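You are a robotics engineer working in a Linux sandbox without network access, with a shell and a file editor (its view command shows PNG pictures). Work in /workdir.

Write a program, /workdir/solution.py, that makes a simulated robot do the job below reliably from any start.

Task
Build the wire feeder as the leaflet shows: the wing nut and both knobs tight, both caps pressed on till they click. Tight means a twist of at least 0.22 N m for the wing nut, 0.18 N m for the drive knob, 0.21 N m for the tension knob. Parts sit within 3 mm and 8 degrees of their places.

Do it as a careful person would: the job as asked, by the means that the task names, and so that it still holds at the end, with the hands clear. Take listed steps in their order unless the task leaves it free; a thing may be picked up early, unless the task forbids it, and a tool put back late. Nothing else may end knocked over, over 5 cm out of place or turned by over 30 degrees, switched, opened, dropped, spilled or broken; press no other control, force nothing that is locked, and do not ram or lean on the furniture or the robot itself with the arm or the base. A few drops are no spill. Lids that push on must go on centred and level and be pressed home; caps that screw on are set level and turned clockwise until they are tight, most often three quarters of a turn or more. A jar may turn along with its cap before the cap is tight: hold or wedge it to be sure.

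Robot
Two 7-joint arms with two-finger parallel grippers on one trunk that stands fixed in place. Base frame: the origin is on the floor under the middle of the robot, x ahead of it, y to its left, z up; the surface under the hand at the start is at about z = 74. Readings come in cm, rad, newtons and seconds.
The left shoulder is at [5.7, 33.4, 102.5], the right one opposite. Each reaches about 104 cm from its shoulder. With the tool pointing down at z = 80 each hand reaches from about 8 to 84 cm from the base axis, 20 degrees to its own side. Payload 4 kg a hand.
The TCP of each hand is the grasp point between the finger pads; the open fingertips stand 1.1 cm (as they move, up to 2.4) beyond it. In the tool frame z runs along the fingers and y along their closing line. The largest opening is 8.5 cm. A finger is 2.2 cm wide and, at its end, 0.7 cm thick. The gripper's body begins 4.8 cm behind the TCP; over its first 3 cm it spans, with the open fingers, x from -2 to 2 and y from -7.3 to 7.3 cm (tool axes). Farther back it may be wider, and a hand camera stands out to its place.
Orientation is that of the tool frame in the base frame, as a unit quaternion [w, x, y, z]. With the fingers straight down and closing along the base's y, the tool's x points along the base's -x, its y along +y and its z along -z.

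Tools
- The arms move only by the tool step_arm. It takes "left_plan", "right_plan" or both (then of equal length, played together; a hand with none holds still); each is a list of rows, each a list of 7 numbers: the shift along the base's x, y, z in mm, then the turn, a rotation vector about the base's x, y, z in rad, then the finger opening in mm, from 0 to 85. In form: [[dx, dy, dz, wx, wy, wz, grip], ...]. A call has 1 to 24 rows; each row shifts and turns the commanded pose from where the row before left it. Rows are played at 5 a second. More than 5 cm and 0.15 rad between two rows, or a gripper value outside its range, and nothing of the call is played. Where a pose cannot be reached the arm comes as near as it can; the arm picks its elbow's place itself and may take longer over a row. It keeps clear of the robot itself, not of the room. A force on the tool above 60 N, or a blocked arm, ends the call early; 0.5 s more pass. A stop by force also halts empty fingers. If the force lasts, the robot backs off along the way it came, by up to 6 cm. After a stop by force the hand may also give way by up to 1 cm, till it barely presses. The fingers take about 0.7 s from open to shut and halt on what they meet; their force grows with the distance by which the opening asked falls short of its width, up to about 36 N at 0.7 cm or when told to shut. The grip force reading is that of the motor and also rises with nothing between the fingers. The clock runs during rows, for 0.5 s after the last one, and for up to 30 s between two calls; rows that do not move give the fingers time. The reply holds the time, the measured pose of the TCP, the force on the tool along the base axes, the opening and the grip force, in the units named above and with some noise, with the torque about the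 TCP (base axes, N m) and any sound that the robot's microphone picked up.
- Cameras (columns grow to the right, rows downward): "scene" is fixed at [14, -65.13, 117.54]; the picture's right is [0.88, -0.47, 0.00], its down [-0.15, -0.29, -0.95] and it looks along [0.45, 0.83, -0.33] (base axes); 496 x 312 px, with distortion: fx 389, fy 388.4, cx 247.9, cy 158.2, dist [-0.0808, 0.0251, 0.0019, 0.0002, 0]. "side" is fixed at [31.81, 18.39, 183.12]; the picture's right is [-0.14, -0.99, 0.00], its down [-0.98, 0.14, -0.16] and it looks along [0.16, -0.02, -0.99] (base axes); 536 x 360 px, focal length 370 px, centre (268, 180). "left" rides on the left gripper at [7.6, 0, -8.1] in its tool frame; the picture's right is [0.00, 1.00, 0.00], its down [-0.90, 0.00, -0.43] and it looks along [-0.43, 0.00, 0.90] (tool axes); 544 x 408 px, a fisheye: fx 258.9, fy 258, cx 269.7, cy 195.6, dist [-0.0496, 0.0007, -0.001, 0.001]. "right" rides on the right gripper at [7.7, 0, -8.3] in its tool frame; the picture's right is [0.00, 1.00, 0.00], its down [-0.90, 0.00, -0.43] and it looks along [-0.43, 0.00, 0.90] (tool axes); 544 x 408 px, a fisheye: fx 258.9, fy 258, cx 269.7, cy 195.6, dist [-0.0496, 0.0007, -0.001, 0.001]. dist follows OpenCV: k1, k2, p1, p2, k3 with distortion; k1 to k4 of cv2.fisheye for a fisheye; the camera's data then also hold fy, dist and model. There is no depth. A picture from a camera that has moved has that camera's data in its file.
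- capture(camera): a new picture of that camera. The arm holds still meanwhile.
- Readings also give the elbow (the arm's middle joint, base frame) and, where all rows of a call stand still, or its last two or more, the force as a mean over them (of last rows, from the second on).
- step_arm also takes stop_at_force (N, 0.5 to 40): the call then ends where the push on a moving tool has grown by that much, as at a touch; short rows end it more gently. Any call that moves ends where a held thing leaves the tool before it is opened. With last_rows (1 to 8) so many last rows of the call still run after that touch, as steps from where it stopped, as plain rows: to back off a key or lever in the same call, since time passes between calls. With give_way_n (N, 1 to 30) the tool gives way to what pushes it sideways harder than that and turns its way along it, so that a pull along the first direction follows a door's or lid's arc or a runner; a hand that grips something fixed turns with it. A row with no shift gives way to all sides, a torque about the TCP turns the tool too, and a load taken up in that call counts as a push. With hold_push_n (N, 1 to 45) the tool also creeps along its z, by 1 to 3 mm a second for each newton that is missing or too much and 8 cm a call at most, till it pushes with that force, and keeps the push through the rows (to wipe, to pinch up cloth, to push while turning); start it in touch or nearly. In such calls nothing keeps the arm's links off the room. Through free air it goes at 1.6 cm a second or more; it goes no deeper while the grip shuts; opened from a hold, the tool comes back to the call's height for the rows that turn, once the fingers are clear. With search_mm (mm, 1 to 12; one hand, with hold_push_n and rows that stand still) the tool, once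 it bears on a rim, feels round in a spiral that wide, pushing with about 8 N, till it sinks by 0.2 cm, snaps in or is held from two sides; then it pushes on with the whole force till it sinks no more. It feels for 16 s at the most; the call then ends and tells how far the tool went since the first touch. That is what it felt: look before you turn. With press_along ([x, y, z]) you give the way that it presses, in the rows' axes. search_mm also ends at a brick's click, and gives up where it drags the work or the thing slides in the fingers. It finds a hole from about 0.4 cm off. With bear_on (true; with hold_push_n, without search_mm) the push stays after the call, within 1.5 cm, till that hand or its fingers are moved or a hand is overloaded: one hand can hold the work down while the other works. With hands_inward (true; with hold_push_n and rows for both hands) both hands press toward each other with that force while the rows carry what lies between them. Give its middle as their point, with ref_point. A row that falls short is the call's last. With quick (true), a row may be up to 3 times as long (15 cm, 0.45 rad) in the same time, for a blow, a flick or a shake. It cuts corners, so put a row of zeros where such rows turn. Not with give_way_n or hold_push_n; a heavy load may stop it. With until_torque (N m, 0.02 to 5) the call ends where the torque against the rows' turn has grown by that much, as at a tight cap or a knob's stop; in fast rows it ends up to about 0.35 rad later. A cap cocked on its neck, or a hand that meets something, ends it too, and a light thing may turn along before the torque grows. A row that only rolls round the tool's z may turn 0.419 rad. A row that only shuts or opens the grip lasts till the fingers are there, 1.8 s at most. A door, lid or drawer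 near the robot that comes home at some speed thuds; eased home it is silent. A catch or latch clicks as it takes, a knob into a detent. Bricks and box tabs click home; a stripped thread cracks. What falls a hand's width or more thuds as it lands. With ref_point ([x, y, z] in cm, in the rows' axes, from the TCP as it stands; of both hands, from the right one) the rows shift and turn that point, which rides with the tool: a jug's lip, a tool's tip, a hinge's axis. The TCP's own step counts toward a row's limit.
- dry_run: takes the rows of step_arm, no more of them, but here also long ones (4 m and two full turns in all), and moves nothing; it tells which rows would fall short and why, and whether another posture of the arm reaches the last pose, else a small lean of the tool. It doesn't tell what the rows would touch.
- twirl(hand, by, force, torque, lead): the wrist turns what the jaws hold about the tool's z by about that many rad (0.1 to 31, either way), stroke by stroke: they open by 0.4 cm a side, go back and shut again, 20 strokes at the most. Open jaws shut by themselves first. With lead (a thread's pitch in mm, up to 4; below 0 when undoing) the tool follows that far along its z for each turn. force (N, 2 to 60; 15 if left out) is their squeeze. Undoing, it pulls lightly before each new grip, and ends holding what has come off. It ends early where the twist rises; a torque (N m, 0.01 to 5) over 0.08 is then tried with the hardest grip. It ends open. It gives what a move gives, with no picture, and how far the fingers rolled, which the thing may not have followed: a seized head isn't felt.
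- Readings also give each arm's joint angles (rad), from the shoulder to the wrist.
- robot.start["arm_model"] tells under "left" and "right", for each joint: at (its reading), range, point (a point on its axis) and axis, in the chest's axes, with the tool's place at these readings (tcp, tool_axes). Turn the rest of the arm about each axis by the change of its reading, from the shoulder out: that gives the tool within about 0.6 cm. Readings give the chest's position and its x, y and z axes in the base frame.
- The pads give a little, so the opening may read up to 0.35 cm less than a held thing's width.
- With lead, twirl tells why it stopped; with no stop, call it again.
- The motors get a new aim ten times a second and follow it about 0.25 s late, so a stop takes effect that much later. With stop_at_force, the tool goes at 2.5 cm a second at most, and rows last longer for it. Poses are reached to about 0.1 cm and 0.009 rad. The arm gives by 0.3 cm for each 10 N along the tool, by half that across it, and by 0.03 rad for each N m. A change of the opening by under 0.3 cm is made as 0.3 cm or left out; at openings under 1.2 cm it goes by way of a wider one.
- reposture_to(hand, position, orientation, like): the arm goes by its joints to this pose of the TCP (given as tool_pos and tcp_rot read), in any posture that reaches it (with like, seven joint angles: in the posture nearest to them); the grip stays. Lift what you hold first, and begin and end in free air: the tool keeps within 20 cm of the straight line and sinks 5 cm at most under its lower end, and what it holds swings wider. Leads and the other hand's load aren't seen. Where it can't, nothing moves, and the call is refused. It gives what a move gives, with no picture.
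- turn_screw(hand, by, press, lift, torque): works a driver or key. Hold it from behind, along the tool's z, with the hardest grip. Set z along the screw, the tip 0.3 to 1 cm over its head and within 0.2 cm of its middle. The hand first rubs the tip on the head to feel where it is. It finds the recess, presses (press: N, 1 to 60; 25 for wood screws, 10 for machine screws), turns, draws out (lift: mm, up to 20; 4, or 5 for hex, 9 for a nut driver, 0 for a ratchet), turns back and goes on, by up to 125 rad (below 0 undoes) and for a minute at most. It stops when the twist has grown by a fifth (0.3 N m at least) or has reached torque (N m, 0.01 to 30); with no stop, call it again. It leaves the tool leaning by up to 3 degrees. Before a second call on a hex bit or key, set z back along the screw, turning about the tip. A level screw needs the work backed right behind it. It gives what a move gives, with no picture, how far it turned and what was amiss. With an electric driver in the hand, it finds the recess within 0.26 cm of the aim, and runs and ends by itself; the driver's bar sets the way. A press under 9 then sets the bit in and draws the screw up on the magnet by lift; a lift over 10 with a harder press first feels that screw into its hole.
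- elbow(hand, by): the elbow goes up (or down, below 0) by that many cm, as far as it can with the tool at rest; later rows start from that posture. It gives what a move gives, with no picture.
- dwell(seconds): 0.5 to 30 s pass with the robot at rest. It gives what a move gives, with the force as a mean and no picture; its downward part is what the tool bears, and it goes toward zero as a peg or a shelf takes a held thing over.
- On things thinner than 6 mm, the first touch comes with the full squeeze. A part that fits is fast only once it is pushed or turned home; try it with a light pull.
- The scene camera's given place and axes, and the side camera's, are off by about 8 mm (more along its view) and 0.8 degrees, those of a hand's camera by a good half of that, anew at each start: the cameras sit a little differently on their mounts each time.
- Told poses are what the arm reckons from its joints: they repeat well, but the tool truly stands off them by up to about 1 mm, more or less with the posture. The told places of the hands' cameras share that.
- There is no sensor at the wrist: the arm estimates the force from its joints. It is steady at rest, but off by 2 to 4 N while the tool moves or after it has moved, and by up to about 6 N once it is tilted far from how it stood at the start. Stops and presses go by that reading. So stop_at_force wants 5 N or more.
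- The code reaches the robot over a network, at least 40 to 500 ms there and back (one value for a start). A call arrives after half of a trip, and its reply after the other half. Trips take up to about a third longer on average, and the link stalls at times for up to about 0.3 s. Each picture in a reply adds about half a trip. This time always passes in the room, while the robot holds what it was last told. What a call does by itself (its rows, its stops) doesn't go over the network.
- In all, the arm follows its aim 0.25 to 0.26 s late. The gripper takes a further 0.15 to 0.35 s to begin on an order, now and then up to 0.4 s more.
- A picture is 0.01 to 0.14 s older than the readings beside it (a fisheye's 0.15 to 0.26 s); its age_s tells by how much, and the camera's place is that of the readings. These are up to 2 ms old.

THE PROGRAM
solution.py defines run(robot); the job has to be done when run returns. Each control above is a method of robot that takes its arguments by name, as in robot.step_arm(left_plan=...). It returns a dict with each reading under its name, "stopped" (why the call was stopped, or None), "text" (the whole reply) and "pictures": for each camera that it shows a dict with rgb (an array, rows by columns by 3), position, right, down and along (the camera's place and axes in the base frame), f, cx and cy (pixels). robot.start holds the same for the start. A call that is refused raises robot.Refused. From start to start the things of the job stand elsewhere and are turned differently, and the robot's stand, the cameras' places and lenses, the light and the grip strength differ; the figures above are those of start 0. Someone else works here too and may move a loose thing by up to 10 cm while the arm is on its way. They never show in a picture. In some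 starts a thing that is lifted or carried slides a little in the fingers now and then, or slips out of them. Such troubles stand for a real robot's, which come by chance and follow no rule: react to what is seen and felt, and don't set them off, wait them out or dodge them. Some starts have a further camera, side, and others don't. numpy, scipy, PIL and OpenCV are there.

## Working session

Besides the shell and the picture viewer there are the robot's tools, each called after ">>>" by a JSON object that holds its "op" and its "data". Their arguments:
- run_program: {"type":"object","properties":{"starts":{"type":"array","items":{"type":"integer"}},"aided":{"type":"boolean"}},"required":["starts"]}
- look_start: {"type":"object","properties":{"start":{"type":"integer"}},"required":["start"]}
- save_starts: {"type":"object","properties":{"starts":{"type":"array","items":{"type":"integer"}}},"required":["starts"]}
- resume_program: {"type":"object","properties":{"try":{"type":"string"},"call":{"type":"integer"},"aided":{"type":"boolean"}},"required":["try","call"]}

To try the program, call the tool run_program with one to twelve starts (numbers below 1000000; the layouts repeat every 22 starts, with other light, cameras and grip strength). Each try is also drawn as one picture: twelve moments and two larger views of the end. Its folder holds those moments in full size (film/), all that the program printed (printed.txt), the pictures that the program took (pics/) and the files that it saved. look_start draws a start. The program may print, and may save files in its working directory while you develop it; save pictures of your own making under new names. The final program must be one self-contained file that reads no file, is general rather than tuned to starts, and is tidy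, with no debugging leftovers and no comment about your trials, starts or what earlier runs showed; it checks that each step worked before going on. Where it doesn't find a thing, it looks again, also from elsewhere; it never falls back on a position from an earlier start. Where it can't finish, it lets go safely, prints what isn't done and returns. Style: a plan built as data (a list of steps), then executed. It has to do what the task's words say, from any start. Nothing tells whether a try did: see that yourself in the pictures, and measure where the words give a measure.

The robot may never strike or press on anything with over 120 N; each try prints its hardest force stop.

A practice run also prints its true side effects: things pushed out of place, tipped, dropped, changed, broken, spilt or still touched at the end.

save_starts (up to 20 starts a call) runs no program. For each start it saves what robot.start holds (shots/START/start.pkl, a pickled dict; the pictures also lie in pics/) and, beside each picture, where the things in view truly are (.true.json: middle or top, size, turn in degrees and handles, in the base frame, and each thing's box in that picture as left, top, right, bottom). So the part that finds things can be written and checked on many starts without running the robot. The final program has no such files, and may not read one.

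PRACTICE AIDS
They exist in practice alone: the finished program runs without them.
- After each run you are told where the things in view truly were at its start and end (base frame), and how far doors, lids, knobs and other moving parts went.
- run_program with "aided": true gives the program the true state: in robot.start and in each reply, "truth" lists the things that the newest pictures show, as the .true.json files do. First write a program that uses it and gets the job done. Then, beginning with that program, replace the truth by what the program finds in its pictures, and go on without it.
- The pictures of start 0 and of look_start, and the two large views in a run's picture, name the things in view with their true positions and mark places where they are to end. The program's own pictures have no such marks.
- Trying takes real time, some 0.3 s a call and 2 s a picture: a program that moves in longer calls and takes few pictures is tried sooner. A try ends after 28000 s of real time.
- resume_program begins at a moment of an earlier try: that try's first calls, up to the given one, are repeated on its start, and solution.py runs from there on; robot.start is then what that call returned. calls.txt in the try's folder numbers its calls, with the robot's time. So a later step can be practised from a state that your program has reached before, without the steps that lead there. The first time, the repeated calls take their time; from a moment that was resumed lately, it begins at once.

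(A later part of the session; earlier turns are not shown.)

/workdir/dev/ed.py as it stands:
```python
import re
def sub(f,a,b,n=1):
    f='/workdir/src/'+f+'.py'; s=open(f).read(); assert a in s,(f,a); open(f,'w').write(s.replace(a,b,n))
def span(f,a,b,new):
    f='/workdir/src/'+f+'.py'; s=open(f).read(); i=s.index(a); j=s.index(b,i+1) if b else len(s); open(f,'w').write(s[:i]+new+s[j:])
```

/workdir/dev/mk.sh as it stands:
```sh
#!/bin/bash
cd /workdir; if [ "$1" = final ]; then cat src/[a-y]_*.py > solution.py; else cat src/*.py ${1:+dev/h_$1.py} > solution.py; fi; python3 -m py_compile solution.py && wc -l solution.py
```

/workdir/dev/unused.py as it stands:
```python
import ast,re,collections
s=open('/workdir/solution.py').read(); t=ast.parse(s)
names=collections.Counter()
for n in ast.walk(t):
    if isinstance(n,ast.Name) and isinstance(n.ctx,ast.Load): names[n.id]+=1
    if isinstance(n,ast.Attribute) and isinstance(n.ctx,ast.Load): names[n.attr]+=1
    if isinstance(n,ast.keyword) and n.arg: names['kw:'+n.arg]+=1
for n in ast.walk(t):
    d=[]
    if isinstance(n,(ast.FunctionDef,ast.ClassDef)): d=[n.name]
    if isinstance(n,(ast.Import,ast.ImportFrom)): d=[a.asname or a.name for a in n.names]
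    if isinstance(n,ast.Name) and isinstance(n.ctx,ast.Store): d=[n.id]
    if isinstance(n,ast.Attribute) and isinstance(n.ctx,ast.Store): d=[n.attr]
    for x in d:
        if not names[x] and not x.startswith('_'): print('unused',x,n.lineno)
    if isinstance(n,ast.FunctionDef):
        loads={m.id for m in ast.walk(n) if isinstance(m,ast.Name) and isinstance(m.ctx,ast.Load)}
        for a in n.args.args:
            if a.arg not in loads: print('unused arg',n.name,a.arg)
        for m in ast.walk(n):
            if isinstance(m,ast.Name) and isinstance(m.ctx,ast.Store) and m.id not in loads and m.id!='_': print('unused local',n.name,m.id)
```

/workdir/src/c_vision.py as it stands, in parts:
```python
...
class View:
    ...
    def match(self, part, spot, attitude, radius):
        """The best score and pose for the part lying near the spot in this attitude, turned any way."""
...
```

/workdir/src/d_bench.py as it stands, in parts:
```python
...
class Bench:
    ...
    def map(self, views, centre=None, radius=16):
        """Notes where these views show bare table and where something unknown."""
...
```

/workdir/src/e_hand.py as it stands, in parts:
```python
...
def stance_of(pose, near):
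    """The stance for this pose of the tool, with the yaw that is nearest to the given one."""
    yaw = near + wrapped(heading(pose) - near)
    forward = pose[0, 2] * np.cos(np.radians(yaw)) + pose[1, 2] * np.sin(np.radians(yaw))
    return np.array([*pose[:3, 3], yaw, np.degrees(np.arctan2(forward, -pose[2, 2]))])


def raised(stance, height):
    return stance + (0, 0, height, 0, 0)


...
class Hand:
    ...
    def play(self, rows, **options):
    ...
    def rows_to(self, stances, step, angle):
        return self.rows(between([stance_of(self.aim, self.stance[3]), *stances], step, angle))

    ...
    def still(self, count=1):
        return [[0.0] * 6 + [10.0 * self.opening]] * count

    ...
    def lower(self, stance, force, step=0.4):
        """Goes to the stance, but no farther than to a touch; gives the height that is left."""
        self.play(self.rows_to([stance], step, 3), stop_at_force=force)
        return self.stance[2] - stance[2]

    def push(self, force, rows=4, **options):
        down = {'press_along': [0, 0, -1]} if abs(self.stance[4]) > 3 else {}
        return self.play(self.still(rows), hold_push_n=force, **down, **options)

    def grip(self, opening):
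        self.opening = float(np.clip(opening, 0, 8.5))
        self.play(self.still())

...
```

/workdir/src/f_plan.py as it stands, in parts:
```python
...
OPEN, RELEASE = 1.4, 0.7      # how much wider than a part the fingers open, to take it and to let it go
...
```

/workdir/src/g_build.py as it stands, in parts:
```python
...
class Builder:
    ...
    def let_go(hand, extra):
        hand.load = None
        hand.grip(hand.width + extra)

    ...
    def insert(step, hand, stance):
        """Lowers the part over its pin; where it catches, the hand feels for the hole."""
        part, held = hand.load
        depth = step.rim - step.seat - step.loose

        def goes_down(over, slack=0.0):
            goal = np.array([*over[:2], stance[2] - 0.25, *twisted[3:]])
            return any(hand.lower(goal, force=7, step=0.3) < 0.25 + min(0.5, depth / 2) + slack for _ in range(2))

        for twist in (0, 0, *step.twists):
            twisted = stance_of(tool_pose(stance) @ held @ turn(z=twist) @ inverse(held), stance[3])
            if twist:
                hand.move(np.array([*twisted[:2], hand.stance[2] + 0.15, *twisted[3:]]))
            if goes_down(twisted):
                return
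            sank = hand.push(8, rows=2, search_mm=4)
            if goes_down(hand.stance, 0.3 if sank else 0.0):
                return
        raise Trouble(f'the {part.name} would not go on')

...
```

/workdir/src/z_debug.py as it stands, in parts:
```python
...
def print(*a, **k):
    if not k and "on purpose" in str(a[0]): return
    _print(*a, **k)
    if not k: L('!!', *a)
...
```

```bash
cd /workdir; cat > dev/t_after.py <<'EOF'
import glob,re,sys,numpy as np
np.set_printoptions(precision=2,suppress=True,linewidth=200)
def parse(l):
    m=re.match(r"\s*([\d.]+) #(\d+) step_arm (\{.*?\}) \[(.*?)\] (\d+) \[(.*?)\] F \[(.*?)\] T \[(.*?)\] w ([\d.-]+) ([\d.-]+)(.*)",l)
    if not m: return None
    return dict(t=float(m[1]),n=int(m[2]),opt=m[3],rows=np.array(m[4].split(),float),k=int(m[5]),p=np.array(eval(m[6])),F=np.array(eval(m[7])),w=float(m[9]),rest=m[11].strip())
for f in sorted(glob.glob('runs/0%s_start*/all.txt'%sys.argv[1])):
    L=[x for x in map(parse,open(f)) if x]
    for i,x in enumerate(L):
        if 'search_mm' in x['opt']:
            for j in range(i+1,min(i+6,len(L))):
                if L[j]['rows'][2]>30:
                    d=L[j]['p']-L[j-1]['p']-L[j]['rows'][:3]/10
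                    print(f[5:-8],x['n'],'dt %.0f'%(x['t']-L[i-1]['t']),'moved',x['p']-L[i-1]['p'],'F',x['F'],'lift off by',d,'***' if np.linalg.norm(d[:2])>0.3 else '',x['rest'][:110]); break
EOF
python3 dev/t_after.py '3[0-8]'
```

```text
030_start0 165 dt 2 moved [-0.07  0.03 -0.62] F [ 0.2 -0.4  0.2] lift off by [-0.02  0.01 -0.25]  the left tool went since the first touch: [-0.08, 0.04, -0.6] stopped in row 2 (left hand): it sank and bears 
030_start0 682 dt 4 moved [-0.2  -0.1  -0.67] F [-0.9  2.1  0.6] lift off by [ 0.   -0.06 -0.2 ]  the right tool went since the first touch: [-0.19, -0.11, -0.65] stopped in row 2 (right hand): it sank and be
030_start4 560 dt 4 moved [-0.12  0.11 -1.08] F [1.7 0.4 3.8] lift off by [-0.01 -0.01 -0.29]  the right tool went since the first touch: [-0.14, 0.09, -1.06] stopped in row 2 (right hand): it sank and bea
030_start4 806 dt 3 moved [-0.12  0.1  -0.64] F [0.8 0.8 2.6] lift off by [ 0.02 -0.03 -0.45]  the left tool went since the first touch: [-0.1, 0.05, -0.59] stopped in row 2 (left hand): it sank and bears 
030_start4 839 dt 5 moved [-0.22  0.27 -0.65] F [ 0.6 -0.5  2.1] lift off by [-0.06  0.09 -0.07]  the left tool went since the first touch: [-0.25, 0.28, -0.62] stopped in row 2 (left hand): it sank and bears
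030_start6 115 dt 8 moved [-0.09  0.14 -4.4 ] F [ 1.2 -0.4  0.6] lift off by [-0.01  0.02 -0.24]  the left tool went since the first touch: [-0.08, 0.14, -4.39] stopped in row 2 (left hand): it sank and bears
030_start6 678 dt 4 moved [-0.25 -0.16 -0.7 ] F [-0.4 -0.8  3.5] lift off by [-0.03  0.04 -0.46]  the right tool went since the first touch: [-0.26, -0.12, -0.67] stopped in row 2 (right hand): it sank and be
031_start7 399 dt 5 moved [-0.09 -0.06 -0.95] F [-0.2  0.5  0.9] lift off by [-0.01 -0.02 -0.3 ]  the right tool went since the first touch: [-0.11, -0.05, -0.96] stopped in row 2 (right hand): it sank and be
031_start7 464 dt 3 moved [-0.12  0.11 -1.12] F [-0.4  1.4 -0.5] lift off by [ 0.06  0.03 -0.31]  the right tool went since the first touch: [-0.07, 0.08, -1.05] stopped in row 2 (right hand): it sank and bea
031_start9 1550 dt 2 moved [-0.03 -0.07 -0.66] F [-0.7 -0.3 -1. ] lift off by [ 0.07 -0.04 -0.37]  the right tool went since the first touch: [-0.06, -0.04, -0.59] stopped in row 2 (right hand): it sank and be
031_start9 1826 dt 5 moved [-0.18  0.08 -0.66] F [-1.3 -1.9  0.3] lift off by [ 0.    0.05 -0.27]  the right tool went since the first touch: [-0.19, 0.09, -0.66] stopped in row 2 (right hand): it sank and bea
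032_start11 1209 dt 14 moved [ 0.03  0.1  -0.55] F [ 0.5  0.8 -0.3] lift off by [0.   0.   0.04]  the right tool went since the first touch: [0.0, 0.05, -0.5] stopped in row 2 (right hand): it sank and bears 
032_start11 1533 dt 2 moved [-0.03 -0.03 -0.6 ] F [0.1 0.  1.5] lift off by [ 0.05 -0.06 -0.37]  the right tool went since the first touch: [-0.07, -0.01, -0.52] stopped in row 2 (right hand): it sank and be
032_start12 1356 dt 6 moved [-0.24 -0.11 -2.32] F [ 0.3 -0.2  3.2] lift off by [-0.06 -0.02 -0.39]  the right tool went since the first touch: [-0.25, -0.1, -2.31] stopped in row 2 (right hand): it sank and bea
032_start12 1397 dt 2 moved [-0.04  0.09 -0.7 ] F [-1.4  1.6  0.6] lift off by [ 0.06  0.01 -0.46]  the left tool went since the first touch: [-0.04, 0.05, -0.62] stopped in row 2 (left hand): it sank and bears
032_start13 673 dt 3 moved [-0.07  0.04 -0.95] F [-0.7  3.   3.3] lift off by [ 0.05 -0.   -0.18]  the right tool went since the first touch: [-0.08, 0.04, -0.95] stopped in row 2 (right hand): it sank and bea
032_start13 1127 dt 5 moved [-0.2  -0.24 -0.73] F [0.1 0.4 0.9] lift off by [-0.01 -0.03 -0.32]  the right tool went since the first touch: [-0.2, -0.22, -0.72] stopped in row 2 (right hand): it sank and bea
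033_start10 114 dt 8 moved [-0.15  0.29 -4.4 ] F [ 0.  -2.  -0.8] lift off by [ 0.   -0.05 -0.22]  the left tool went since the first touch: [-0.14, 0.3, -4.39] stopped in row 2 (left hand): it sank and bears 
033_start10 135 dt 6 moved [-0.27  0.37 -3.36] F [-0.6 -1.2  0.1] lift off by [-0.02  0.1  -0.15]  the left tool went since the first touch: [-0.24, 0.33, -3.36] stopped in row 2 (left hand): it sank and bears
033_start10 345 dt 5 moved [-0.23  0.07 -0.62] F [ 0.  -1.1 -0.2] lift off by [0.05 0.03 0.03]  the left tool went since the first touch: [-0.26, 0.1, -0.6] stopped in row 2 (left hand): it sank and bears a
033_start10 567 dt 3 moved [-0.11  0.   -0.81] F [ 1.3 -1.4  0.5] lift off by [ 0.02 -0.05  0.03]  the right tool went since the first touch: [-0.09, -0.03, -0.79] stopped in row 2 (right hand): it sank and be
033_start10 891 dt 5 moved [-0.15  0.26 -0.76] F [-0.5  0.2  1.6] lift off by [-0.03  0.06 -0.25]  the right tool went since the first touch: [-0.18, 0.23, -0.72] stopped in row 2 (right hand): it sank and bea
033_start7 462 dt 3 moved [-0.05 -0.08 -0.93] F [ 0.1 -1.2  0.8] lift off by [-0.01 -0.03 -0.36]  the right tool went since the first touch: [-0.06, -0.07, -0.9] stopped in row 2 (right hand): it sank and bea
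033_start7 516 dt 5 moved [-0.13  0.17 -0.53] F [ 1.6 -0.3  1.6] lift off by [-0.    0.06 -0.22]  the right tool went since the first touch: [-0.12, 0.15, -0.53] stopped in row 2 (right hand): it sank and bea
033_start7 641 dt 6 moved [-0.2   0.05 -2.39] F [-0.4 -0.8  0.7] lift off by [-0.05  0.05 -0.39]  the right tool went since the first touch: [-0.19, 0.08, -2.39] stopped in row 2 (right hand): it sank and bea
033_start7 681 dt 4 moved [-0.22 -0.16 -0.69] F [-0.7 -0.8  1.3] lift off by [-0.01  0.02 -0.37]  the right tool went since the first touch: [-0.22, -0.17, -0.68] stopped in row 2 (right hand): it sank and be
033_start7 720 dt 5 moved [-0.31  0.17 -0.6 ] F [-0.7 -0.7 -0.1] lift off by [-0.05  0.02 -0.31]  the right tool went since the first touch: [-0.32, 0.14, -0.6] stopped in row 2 (right hand): it sank and bear
033_start9 220 dt 7 moved [-0.01  0.26 -4.38] F [1.8 0.3 0.8] lift off by [0.03 0.03 0.09]  the left tool went since the first touch: [-0.05, 0.27, -4.4] stopped in row 2 (left hand): it sank and bears 
033_start9 519 dt 3 moved [-0.06  0.05 -0.91] F [1.1 0.7 0.6] lift off by [ 0.02  0.   -0.18]  the right tool went since the first touch: [-0.09, 0.01, -0.9] stopped in row 2 (right hand): it sank and bear
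033_start9 690 dt 6 moved [-0.17 -0.23 -2.28] F [0.  0.2 1. ] lift off by [-0.01 -0.09 -0.3 ]  the right tool went since the first touch: [-0.16, -0.25, -2.27] stopped in row 2 (right hand): it sank and be
033_start9 729 dt 5 moved [-0.28 -0.09 -0.84] F [0.3 0.2 1.7] lift off by [0.01 0.03 0.02]  the right tool went since the first touch: [-0.29, -0.1, -0.84] heard: snap stopped in row 2 (right hand): it 
034_start12 470 dt 3 moved [-0.03  0.09 -2.03] F [0.  3.3 2.9] lift off by [ 0.02 -0.   -0.27]  the right tool went since the first touch: [-0.01, 0.0, -0.86] stopped in row 2 (right hand): it sank and bear
034_start12 508 dt 4 moved [-0.14  0.16 -0.53] F [ 0.3 -0.1  1.2] lift off by [ 0.02 -0.02 -0.26]  the right tool went since the first touch: [-0.14, 0.17, -0.55] stopped in row 2 (right hand): it sank and bea
034_start13 97 dt 8 moved [-0.12 -0.02 -0.01] F [-0.1 -2.7 -1.4] lift off by [ 0.   -0.01  0.01]  the left tool went since the first touch: [-0.13, -0.02, 0.01] stopped in row 2 (left hand): it sank and bears
034_start13 403 dt 5 moved [-0.04  0.15 -0.97] F [1.4 0.8 0.3] lift off by [-0.01  0.   -0.31]  the right tool went since the first touch: [-0.04, 0.15, -0.95] stopped in row 2 (right hand): it sank and bea
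034_start13 423 dt 5 moved [-0.08  0.05 -1.  ] F [1.8 1.5 2.2] lift off by [ 0.03 -0.03 -0.36]  the right tool went since the first touch: [-0.09, 0.07, -1.03] stopped in row 2 (right hand): it sank and bea
034_start17 655 dt 4 moved [-0.22 -0.13 -0.74] F [0.4 0.  0.3] lift off by [-0.02  0.04 -0.39]  the right tool went since the first touch: [-0.25, -0.15, -0.73] stopped in row 2 (right hand): it sank and be
034_start17 724 dt 5 moved [-0.21 -0.11 -0.69] F [-0.3 -0.4  1.8] lift off by [-0.03 -0.02 -0.27]  the right tool went since the first touch: [-0.21, -0.13, -0.65] stopped in row 2 (right hand): it sank and be
034_start18 137 dt 18 moved [ 0.07 -0.06 -0.48] F [-2.5  2.9  7.5] lift off by [ 0.11  0.04 -0.75]  the left tool went since the first touch: [0.06, -0.04, -0.01]
034_start18 179 dt 18 moved [ 0.33  0.06 -0.87] F [ 1.3 -0.7  5. ] lift off by [-0.05  0.07 -0.55]  the left tool went since the first touch: [0.3, 0.02, -0.08]
034_start18 783 dt 5 moved [-0.23  0.01 -0.87] F [ 2.  -1.3  0.8] lift off by [-0.01  0.07 -0.23]  the right tool went since the first touch: [-0.24, 0.01, -0.84] heard: snap stopped in row 2 (right hand): it 
034_start19 430 dt 3 moved [-0.03 -0.06 -0.76] F [-1.2  0.   1.1] lift off by [-0.01  0.01 -0.37]  the right tool went since the first touch: [-0.02, -0.05, -0.77] stopped in row 2 (right hand): it sank and be
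034_start8 404 dt 6 moved [ 0.01  0.24 -0.88] F [1.2 0.9 2.1] lift off by [-0.02  0.03 -0.31]  the left tool went since the first touch: [-0.01, 0.26, -0.88] stopped in row 2 (left hand): it sank and bears
035_start110 429 dt 4 moved [-0.11  0.11 -1.09] F [-0.9  1.9  1.2] lift off by [-0.03  0.01 -0.33]  the right tool went since the first touch: [-0.13, 0.11, -1.09] stopped in row 2 (right hand): it sank and bea
035_start110 449 dt 5 moved [-0.12  0.24 -0.56] F [ 0.8 -1.   1. ] lift off by [ 0.02 -0.02  0.07]  the right tool went since the first touch: [-0.14, 0.22, -0.55] stopped in row 2 (right hand): it sank and bea
035_start110 610 dt 3 moved [-0.05  0.03 -2.35] F [-1.3  1.4  1.5] lift off by [ 0.02  0.04 -0.36]  the left tool went since the first touch: [-0.02, 0.03, -2.32] stopped in row 2 (left hand): it sank and bears
035_start110 655 dt 3 moved [-0.17  0.04 -0.79] F [-1.6  1.7  0. ] lift off by [ 0.16  0.02 -0.16]  the left tool went since the first touch: [-0.05, 0.01, -0.09] heard: snap stopped in row 2 (left hand): it sa
035_start110 718 dt 3 moved [-0.07 -0.01 -0.59] F [ 0.3  1.1 -0.4] lift off by [ 0.03  0.01 -0.32]  the right tool went since the first touch: [-0.15, -0.05, -0.61] stopped in row 2 (right hand): it sank and be
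035_start112 91 dt 18 moved [ 0.08 -0.02 -0.98] F [-12.3  -6.5   4.4] lift off by [ 0.76  0.7  -0.44] *** the left tool went since the first touch: [0.08, 0.01, -0.08]
035_start112 806 dt 4 moved [-0.26 -0.07 -0.64] F [-0.6 -1.5  0.1] lift off by [ 0.01 -0.04 -0.39]  the right tool went since the first touch: [-0.27, -0.1, -0.61] stopped in row 2 (right hand): it sank and bea
035_start113 110 dt 7 moved [ 0.    0.25 -4.37] F [ 0.5 -0.6  1.7] lift off by [ 0.03  0.05 -0.37]  the left tool went since the first touch: [0.01, 0.27, -4.38] stopped in row 2 (left hand): it sank and bears 
035_start113 665 dt 3 moved [-0.11 -0.01 -0.69] F [-0.6 -0.5  0.2] lift off by [ 0.06 -0.02 -0.37]  the right tool went since the first touch: [-0.11, -0.01, -0.63] stopped in row 2 (right hand): it sank and be
035_start114 206 dt 3 moved [-0.03 -0.09 -0.96] F [ 0.  -1.1 -2.6] lift off by [-0.05 -0.05  0.01]  the left tool went since the first touch: [-0.02, -0.11, -0.97] stopped in row 2 (left hand): it sank and bear
035_start114 675 dt 2 moved [-0.09 -0.03 -0.6 ] F [ 1.5 -0.9  1.5] lift off by [ 0.05  0.01 -0.28]  the left tool went since the first touch: [-0.07, 0.0, -0.59] stopped in row 2 (left hand): it sank and bears 
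035_start115 71 dt 19 moved [-0.02  0.03 -2.31] F [-4.   0.3  7.1] lift off by [ 0.07  0.1  -0.54]  the left tool went since the first touch: [-0.02, 0.05, -0.08]
035_start115 679 dt 2 moved [-0.18 -0.01 -0.79] F [-0.3 -2.2  1.1] lift off by [ 0.02  0.03 -0.  ]  the right tool went since the first touch: [-0.14, -0.02, -0.71] heard: snap stopped in row 2 (right hand): it
035_start115 718 dt 5 moved [-0.34 -0.07 -0.74] F [ 0.7 -1.3  0.6] lift off by [ 0.01 -0.07 -0.03]  the right tool went since the first touch: [-0.33, -0.03, -0.71] heard: snap stopped in row 2 (right hand): it
035_start117 598 dt 6 moved [-0.12  0.17 -2.38] F [-0.5  0.3  2.7] lift off by [-0.01  0.1  -0.33]  the right tool went since the first touch: [-0.12, 0.18, -2.39] stopped in row 2 (right hand): it sank and bea
035_start117 641 dt 5 moved [-0.26 -0.1  -0.76] F [-0.4  0.4  2.7] lift off by [-0.04 -0.02 -0.34]  the right tool went since the first touch: [-0.28, -0.08, -0.72] stopped in row 2 (right hand): it sank and be
035_start117 713 dt 3 moved [-0.05  0.03 -0.62] F [-0.4  0.   1.1] lift off by [ 0.03 -0.01 -0.27]  the left tool went since the first touch: [-0.07, 0.04, -0.6] stopped in row 2 (left hand): it sank and bears 
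035_start118 400 dt 8 moved [-0.09  0.05 -0.91] F [ 1.5 -1.4 -0.2] lift off by [-0.07  0.11 -0.32]  the left tool went since the first touch: [-0.08, 0.07, 0.01] stopped in row 2 (left hand): it sank and bears 
035_start120 131 dt 7 moved [-0.41  0.14 -3.37] F [0.  1.2 1.1] lift off by [ 0.01 -0.03 -0.01]  the left tool went since the first touch: [-0.41, 0.14, -3.4] stopped in row 2 (left hand): it sank and bears 
035_start120 597 dt 5 moved [-0.2  -0.14 -2.39] F [-0.1  0.6  0.3] lift off by [-0.05 -0.09 -0.3 ]  the right tool went since the first touch: [-0.2, -0.12, -2.39] stopped in row 2 (right hand): it sank and bea
035_start120 636 dt 5 moved [-0.21  0.21 -0.73] F [-0.6 -0.6  1.9] lift off by [ 0.   -0.03 -0.29]  the right tool went since the first touch: [-0.22, 0.2, -0.73] stopped in row 2 (right hand): it sank and bear
035_start120 667 dt 2 moved [ 0.    0.   -0.57] F [-0.1  0.7  1. ] lift off by [ 0.02 -0.04 -0.26]  the right tool went since the first touch: [-0.01, -0.02, -0.51] stopped in row 2 (right hand): it sank and be
035_start121 113 dt 7 moved [-0.18  0.12 -4.43] F [ 1.9  0.6 -0.4] lift off by [-0.03  0.01 -0.26]  the left tool went since the first touch: [-0.2, 0.17, -4.41] stopped in row 2 (left hand): it sank and bears 
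035_start121 755 dt 4 moved [-0.19  0.03 -2.06] F [ 0.9 -2.6  1.2] lift off by [-0.03 -0.06  0.06]  the right tool went since the first touch: [-0.05, -0.04, -0.87] stopped in row 2 (right hand): it sank and be
035_start121 776 dt 5 moved [-0.26 -0.1  -0.85] F [ 0.9 -2.1  0.6] lift off by [-0.07  0.04  0.04]  the right tool went since the first touch: [-0.27, -0.1, -0.83] heard: snap stopped in row 2 (right hand): it 
035_start121 810 dt 5 moved [-0.3   0.   -0.76] F [ 1.  -1.9  2.2] lift off by [-0.   -0.03  0.03]  the right tool went since the first touch: [-0.32, -0.01, -0.73] heard: snap stopped in row 2 (right hand): it
038_start220 651 dt 3 moved [-0.08  0.11 -0.73] F [-2.2  2.5 -0.2] lift off by [ 0.06 -0.04 -0.36]  the left tool went since the first touch: [-0.1, 0.1, -0.7] stopped in row 2 (left hand): it sank and bears ag
038_start220 715 dt 3 moved [-0.06 -0.03 -0.57] F [-0.2 -1.2 -0.3] lift off by [ 0.02 -0.01 -0.27]  the right tool went since the first touch: [-0.09, -0.05, -0.6] stopped in row 2 (right hand): it sank and bea
038_start221 665 dt 4 moved [-0.1   0.04 -0.77] F [-3.2 -0.6  1. ] lift off by [ 0.04 -0.01 -0.17]  the left tool went since the first touch: [-0.04, 0.0, -0.12] heard: snap stopped in row 2 (left hand): it san
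038_start222 358 dt 4 moved [-0.09  0.   -0.82] F [1.1 4.  2.3] lift off by [-0.02 -0.01 -0.32]  the left tool went since the first touch: [-0.08, 0.01, -0.8] stopped in row 2 (left hand): it sank and bears 
038_start224 760 dt 3 moved [-0.11 -0.01 -0.68] F [-0.5 -0.3  0.1] lift off by [0.05 0.04 0.08]  the left tool went since the first touch: [-0.13, 0.01, -0.64] stopped in row 2 (left hand): it sank and bears
038_start226 776 dt 6 moved [-0.26  0.12 -0.76] F [ 0.6 -0.6  1.3] lift off by [ 0.04  0.07 -0.34]  the right tool went since the first touch: [-0.28, 0.11, -0.72] stopped in row 2 (right hand): it sank and bea
038_start226 845 dt 18 moved [-0.06  0.16 -0.73] F [ -1.5 -13.3   9.3] lift off by [-0.35  1.15 -0.68] *** the right tool went since the first touch: [-0.02, 0.01, -0.06]
038_start229 673 dt 5 moved [-0.22 -0.05 -0.87] F [-0.6  4.   1.3] lift off by [ 0.03 -0.02  0.03]  the right tool went since the first touch: [-0.26, -0.06, -0.83] heard: snap stopped in row 2 (right hand): it
038_start230 637 dt 6 moved [-0.17  0.21 -2.39] F [-1.   0.2  0.6] lift off by [ 0.07  0.04 -0.3 ]  the right tool went since the first touch: [-0.15, 0.2, -2.4] stopped in row 2 (right hand): it sank and bears
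038_start231 113 dt 15 moved [ 0.22 -0.09 -0.89] F [-1.9  0.5 -1.8] lift off by [ 0.03  0.01 -0.38]  the left tool went since the first touch: [0.21, -0.1, -0.9] stopped in row 2 (left hand): it sank and bears a
038_start231 375 dt 3 moved [-0.04 -0.05 -0.8 ] F [-0.2  0.5  0.7] lift off by [-0.   -0.04 -0.28]  the right tool went since the first touch: [-0.02, -0.03, -0.79] stopped in row 2 (right hand): it sank and be
038_start231 728 dt 6 moved [-0.19  0.14 -0.73] F [ 0.7 -0.4  2.3] lift off by [-0.07 -0.01 -0.38]  the right tool went since the first touch: [-0.21, 0.09, -0.72] stopped in row 2 (right hand): it sank and bea
```

```bash
cd /workdir; cat > dev/h_x.py <<'EOF'

def _run(robot):
    b = Builder(robot); h = b.hands[1]; h.opening = 0
    def show(w): r = robot.dwell(seconds=0.5); print(w, r['clock'], r['right_tool_pos'], r['right_ft_force'], r['right_width'])
    show('start')
    print(h.push(8, rows=3)); show('pushed')
    print(h.lower(np.array([*h.stance[:2], 84.01, *h.stance[3:]]), force=7, step=0.3)); show('lowered')
    b.let_go(h, RELEASE); show('open')
    h.play(h.rows_to([raised(h.stance, 5)], 1, 7)); show('lifted')
    print([t['centre'] for t in robot.capture(camera='right')['truth'] if t['name'] == 'tension knob'])
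EOF
dev/mk.sh x
```

```text
1983 solution.py
```

>>> {"op": "resume_program", "data": {"try": "038_start226", "call": 844, "aided": true}}

```text
start 226: the program ran to its end; ended at 1657 s after 10 calls; force stops 0; side effects: none; picture: runs/045_start226/film.png
truly, at the start (base frame, cm): brake disc middle [54.3, 35.7, 74.5], turned 113.0 degrees; small wire spool middle [61.0, 25.4, 76.9], turned -82.0 degrees; spool washer middle [74.3, 21.3, 74.5], turned -31.0 degrees; brake spring middle [73.8, 30.2, 75.0], turned 51.0 degrees; inlet guide middle [41.8, 0.2, 75.3], turned -144.0 degrees; outlet guide middle [61.0, -26.9, 75.3], turned 109.0 degrees; shaft spacer middle [74.8, -9.1, 74.5], turned 8.0 degrees; drive roll middle [82.3, -27.2, 74.6], turned 15.0 degrees; pressure arm middle [73.9, 4.2, 75.5], turned -51.0 degrees; pressure roller middle [45.5, -27.3, 74.6], turned -105.0 degrees; wing nut middle [51.5, 26.3, 74.8], turned -164.0 degrees; drive knob middle [45.8, 11.3, 75.4], turned -111.0 degrees; roller cap middle [50.7, -22.1, 74.7], turned -152.0 degrees; pivot cap middle [65.8, -22.0, 74.8], turned 66.0 degrees; tension knob middle [70.4, -28.1, 75.5], turned -44.0 degrees; feeder base middle [57.0, 4.0, 82.0], turned -90.0 degrees
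truly, at the end (base frame, cm): brake disc middle [57.1, 11.5, 79.3], turned 34.0 degrees; small wire spool middle [57.0, 11.5, 82.7], turned -104.0 degrees; spool washer middle [57.1, 11.6, 86.1], turned -43.0 degrees; brake spring middle [57.0, 11.7, 87.6], turned 53.0 degrees; inlet guide middle [57.0, 1.9, 80.1], turned -90.0 degrees; outlet guide middle [57.0, -8.1, 80.1], turned -90.0 degrees; shaft spacer middle [55.5, -3.0, 79.3], turned 65.0 degrees; drive roll middle [55.5, -3.0, 80.4], turned 85.0 degrees; pressure arm middle [60.3, -3.2, 80.3], turned -90.0 degrees; pressure roller middle [58.7, -3.0, 80.4], turned -135.0 degrees; wing nut middle [57.0, 11.5, 89.6], turned -95.0 degrees; drive knob middle [55.5, -3.0, 82.4], turned 171.0 degrees; roller cap middle [58.7, -3.0, 81.9], turned 178.0 degrees; pivot cap middle [61.8, 1.2, 80.6], turned 51.0 degrees; tension knob middle [61.8, -7.5, 82.0], turned -44.0 degrees; feeder base middle [57.0, 4.0, 82.0], turned -90.0 degrees
start 1644.5 [61.79, -7.57, 84.96] [0.0, 0.0, 2.6] 3.19
None
pushed 1647.2 [61.79, -7.47, 84.46] [-2.6, 1.1, 1.3] 3.19
0.269999999999996
lowered 1649.7 [61.74, -7.43, 84.28] [-3.8, 2.0, 4.6] 3.19
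open 1652.9 [61.74, -7.43, 84.28] [-1.7, 0.0, 0.5] 3.96
lifted 1656.2 [61.76, -7.5, 89.35] [-0.9, 1.2, -1.5] 3.96
[[61.8, -7.5, 82.0]]
```

```bash
cd /workdir; cat > dev/h_x.py <<'EOF'

def _run(robot):
    b = Builder(robot); h = b.hands[1]; h.opening = 0
    def show(w): r = robot.dwell(seconds=0.5); print(w, r['clock'], r['right_tool_pos'], r['right_ft_force'], r['right_width'])
    show('start')
    print(h.play(h.still(8), give_way_n=3)); show('gave way'); h.aim = h.pose
    print(h.lower(np.array([*h.stance[:2], 84.01, *h.stance[3:]]), force=7, step=0.3)); show('lowered')
    b.let_go(h, RELEASE); show('open')
    for i in range(3):
        h.play(h.rows_to([raised(stance_of(h.aim, h.stance[3]), 0.3)], 1, 7)); show('lifted')
    h.play(h.rows_to([raised(stance_of(h.aim, h.stance[3]), 4)], 1, 7)); show('lifted')
    print([t['centre'] for t in robot.capture(camera='right')['truth'] if t['name'] == 'tension knob'])
EOF
dev/mk.sh x
```

```text
1985 solution.py
```

>>> {"op": "resume_program", "data": {"try": "038_start226", "call": 845, "aided": true}}

```text
start 226: the program ran to its end; ended at 1682 s after 16 calls; force stops 0; side effects: none; picture: runs/046_start226/film.png
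truly, at the start (base frame, cm): brake disc middle [54.3, 35.7, 74.5], turned 113.0 degrees; small wire spool middle [61.0, 25.4, 76.9], turned -82.0 degrees; spool washer middle [74.3, 21.3, 74.5], turned -31.0 degrees; brake spring middle [73.8, 30.2, 75.0], turned 51.0 degrees; inlet guide middle [41.8, 0.2, 75.3], turned -144.0 degrees; outlet guide middle [61.0, -26.9, 75.3], turned 109.0 degrees; shaft spacer middle [74.8, -9.1, 74.5], turned 8.0 degrees; drive roll middle [82.3, -27.2, 74.6], turned 15.0 degrees; pressure arm middle [73.9, 4.2, 75.5], turned -51.0 degrees; pressure roller middle [45.5, -27.3, 74.6], turned -105.0 degrees; wing nut middle [51.5, 26.3, 74.8], turned -164.0 degrees; drive knob middle [45.8, 11.3, 75.4], turned -111.0 degrees; roller cap middle [50.7, -22.1, 74.7], turned -152.0 degrees; pivot cap middle [65.8, -22.0, 74.8], turned 66.0 degrees; tension knob middle [70.4, -28.1, 75.5], turned -44.0 degrees; feeder base middle [57.0, 4.0, 82.0], turned -90.0 degrees
truly, at the end (base frame, cm): small wire spool middle [57.0, 11.5, 82.7], turned -104.0 degrees; spool washer middle [57.1, 11.6, 86.1], turned -43.0 degrees; brake spring middle [57.0, 11.7, 87.6], turned 53.0 degrees; inlet guide middle [57.0, 1.9, 80.1], turned -90.0 degrees; outlet guide middle [57.0, -8.1, 80.1], turned -90.0 degrees; shaft spacer middle [55.5, -3.0, 79.3], turned 65.0 degrees; drive roll middle [55.5, -3.0, 80.4], turned 86.0 degrees; pressure arm middle [60.3, -3.2, 80.3], turned -90.0 degrees; pressure roller middle [58.7, -3.0, 80.4], turned -135.0 degrees; wing nut middle [57.0, 11.5, 89.6], turned -95.0 degrees; drive knob middle [55.5, -3.0, 82.4], turned 171.0 degrees; roller cap middle [58.7, -3.0, 81.9], turned 178.0 degrees; pivot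 cap middle [61.8, 1.2, 80.6], turned 51.0 degrees; tension knob middle [61.5, -7.1, 82.2], turned -33.0 degrees; feeder base middle [57.0, 4.0, 82.0], turned -90.0 degrees; magnet middle [47.5, 47.0, 75.7], turned -90.0 degrees
start 1662.3 [61.72, -7.4, 84.22] [-1.3, -13.4, 9.4] 3.19
None
gave way 1666.0 [61.72, -7.38, 84.19] [-1.7, -13.9, 10.6] 3.19
0.1700000000000017
lowered 1668.4 [61.72, -7.38, 84.18] [-3.2, -12.1, 13.5] 3.19
open 1671.5 [61.72, -7.39, 84.18] [-1.1, 1.8, 1.9] 3.96
lifted 1673.8 [61.67, -6.81, 84.03] [2.5, -5.8, 3.2] 4.05
lifted 1676.0 [61.67, -6.81, 84.03] [3.5, -6.0, 0.3] 4.05
lifted 1678.4 [61.63, -6.59, 84.43] [5.9, -3.3, -0.9] 4.0
lifted 1681.5 [61.33, -6.23, 88.41] [-0.7, 1.1, 0.6] 3.96
[[61.5, -7.1, 82.2]]
```

```bash
cd /workdir; sed -i "/give_way_n/d; s/84.01, \*h.stance\[3:\]\]), force=7, step=0.3/83.0, *h.stance[3:]]), force=5, step=0.3/" dev/h_x.py; cat dev/h_x.py; dev/mk.sh x
```

```text
def _run(robot):
    b = Builder(robot); h = b.hands[1]; h.opening = 0
    def show(w): r = robot.dwell(seconds=0.5); print(w, r['clock'], r['right_tool_pos'], r['right_ft_force'], r['right_width'])
    show('start')
    print(h.lower(np.array([*h.stance[:2], 83.0, *h.stance[3:]]), force=5, step=0.3)); show('lowered')
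    b.let_go(h, RELEASE); show('open')
    for i in range(3):
        h.play(h.rows_to([raised(stance_of(h.aim, h.stance[3]), 0.3)], 1, 7)); show('lifted')
    h.play(h.rows_to([raised(stance_of(h.aim, h.stance[3]), 4)], 1, 7)); show('lifted')
    print([t['centre'] for t in robot.capture(camera='right')['truth'] if t['name'] == 'tension knob'])
1984 solution.py
```

>>> {"op": "resume_program", "data": {"try": "038_start226", "call": 845, "aided": true}}

```text
start 226: the program ran to its end; ended at 1679 s after 14 calls; force stops 0; side effects: none; picture: runs/047_start226/film.png
truly, at the start (base frame, cm): brake disc middle [54.3, 35.7, 74.5], turned 113.0 degrees; small wire spool middle [61.0, 25.4, 76.9], turned -82.0 degrees; spool washer middle [74.3, 21.3, 74.5], turned -31.0 degrees; brake spring middle [73.8, 30.2, 75.0], turned 51.0 degrees; inlet guide middle [41.8, 0.2, 75.3], turned -144.0 degrees; outlet guide middle [61.0, -26.9, 75.3], turned 109.0 degrees; shaft spacer middle [74.8, -9.1, 74.5], turned 8.0 degrees; drive roll middle [82.3, -27.2, 74.6], turned 15.0 degrees; pressure arm middle [73.9, 4.2, 75.5], turned -51.0 degrees; pressure roller middle [45.5, -27.3, 74.6], turned -105.0 degrees; wing nut middle [51.5, 26.3, 74.8], turned -164.0 degrees; drive knob middle [45.8, 11.3, 75.4], turned -111.0 degrees; roller cap middle [50.7, -22.1, 74.7], turned -152.0 degrees; pivot cap middle [65.8, -22.0, 74.8], turned 66.0 degrees; tension knob middle [70.4, -28.1, 75.5], turned -44.0 degrees; feeder base middle [57.0, 4.0, 82.0], turned -90.0 degrees
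truly, at the end (base frame, cm): small wire spool middle [57.0, 11.5, 82.7], turned -104.0 degrees; spool washer middle [57.1, 11.6, 86.1], turned -43.0 degrees; brake spring middle [57.0, 11.7, 87.6], turned 53.0 degrees; inlet guide middle [57.0, 1.9, 80.1], turned -90.0 degrees; outlet guide middle [57.0, -8.1, 80.1], turned -90.0 degrees; shaft spacer middle [55.5, -3.0, 79.3], turned 65.0 degrees; drive roll middle [55.5, -3.0, 80.4], turned 85.0 degrees; pressure arm middle [60.3, -3.2, 80.3], turned -90.0 degrees; pressure roller middle [58.7, -3.0, 80.4], turned -135.0 degrees; wing nut middle [57.0, 11.5, 89.6], turned -95.0 degrees; drive knob middle [55.5, -3.0, 82.4], turned 171.0 degrees; roller cap middle [58.7, -3.0, 81.9], turned 178.0 degrees; pivot cap middle [61.8, 1.2, 80.6], turned 51.0 degrees; tension knob middle [61.8, -7.5, 82.0], turned -45.0 degrees; feeder base middle [57.0, 4.0, 82.0], turned -90.0 degrees; magnet middle [47.5, 47.0, 75.7], turned -90.0 degrees
start 1662.3 [61.72, -7.4, 84.22] [-1.3, -13.4, 9.4] 3.19
1.2199999999999989
lowered 1664.9 [61.72, -7.41, 84.22] [-0.5, 0.8, 1.0] 3.19
open 1667.7 [61.72, -7.4, 84.22] [-0.5, 1.0, 0.9] 3.96
lifted 1670.0 [61.73, -7.4, 84.51] [0.2, 1.0, -0.8] 3.96
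lifted 1672.4 [61.72, -7.38, 84.79] [0.7, 0.2, -0.6] 3.96
lifted 1674.7 [61.75, -7.39, 85.1] [-0.1, 1.2, -1.9] 3.96
lifted 1677.9 [61.74, -7.4, 89.09] [0.1, 2.4, 0.8] 3.96
[[61.8, -7.5, 82.0]]
```

```bash
cd /workdir; cat > /tmp/e.py <<'EOF'
exec(open('dev/ed.py').read())
sub('e_hand', """    def grip(self, opening):
""", """    def feel(self):
        \"\"\"Feels round with the held part for its pin; tells whether it sank.\"\"\"
        sank = self.push(8, rows=2, search_mm=4)
        if not sank:        # the arm is left straining sideways till a touch stops it
            self.lower(raised(self.stance, -1), force=5, step=0.3)
        return bool(sank)

    def grip(self, opening):
""")
sub('g_build', """            sank = hand.push(8, rows=2, search_mm=4)
""", """            caught = hand.stance[2]
            hand.push(8, rows=3)
            if hand.stance[2] < caught - 0.2 and goes_down(hand.stance):
                return
            sank = hand.feel()
""")
sub('g_build', "Lowers the part over its pin; where it catches, the hand feels for the hole.", "Lowers the part over its pin; where it catches, the hand first leans on it and then feels for the hole.")
EOF
python3 /tmp/e.py; dev/mk.sh final; awk 'length>120' src/[a-g]*.py; python3 dev/unused.py; dev/mk.sh
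```

```text
1870 solution.py
1984 solution.py
```

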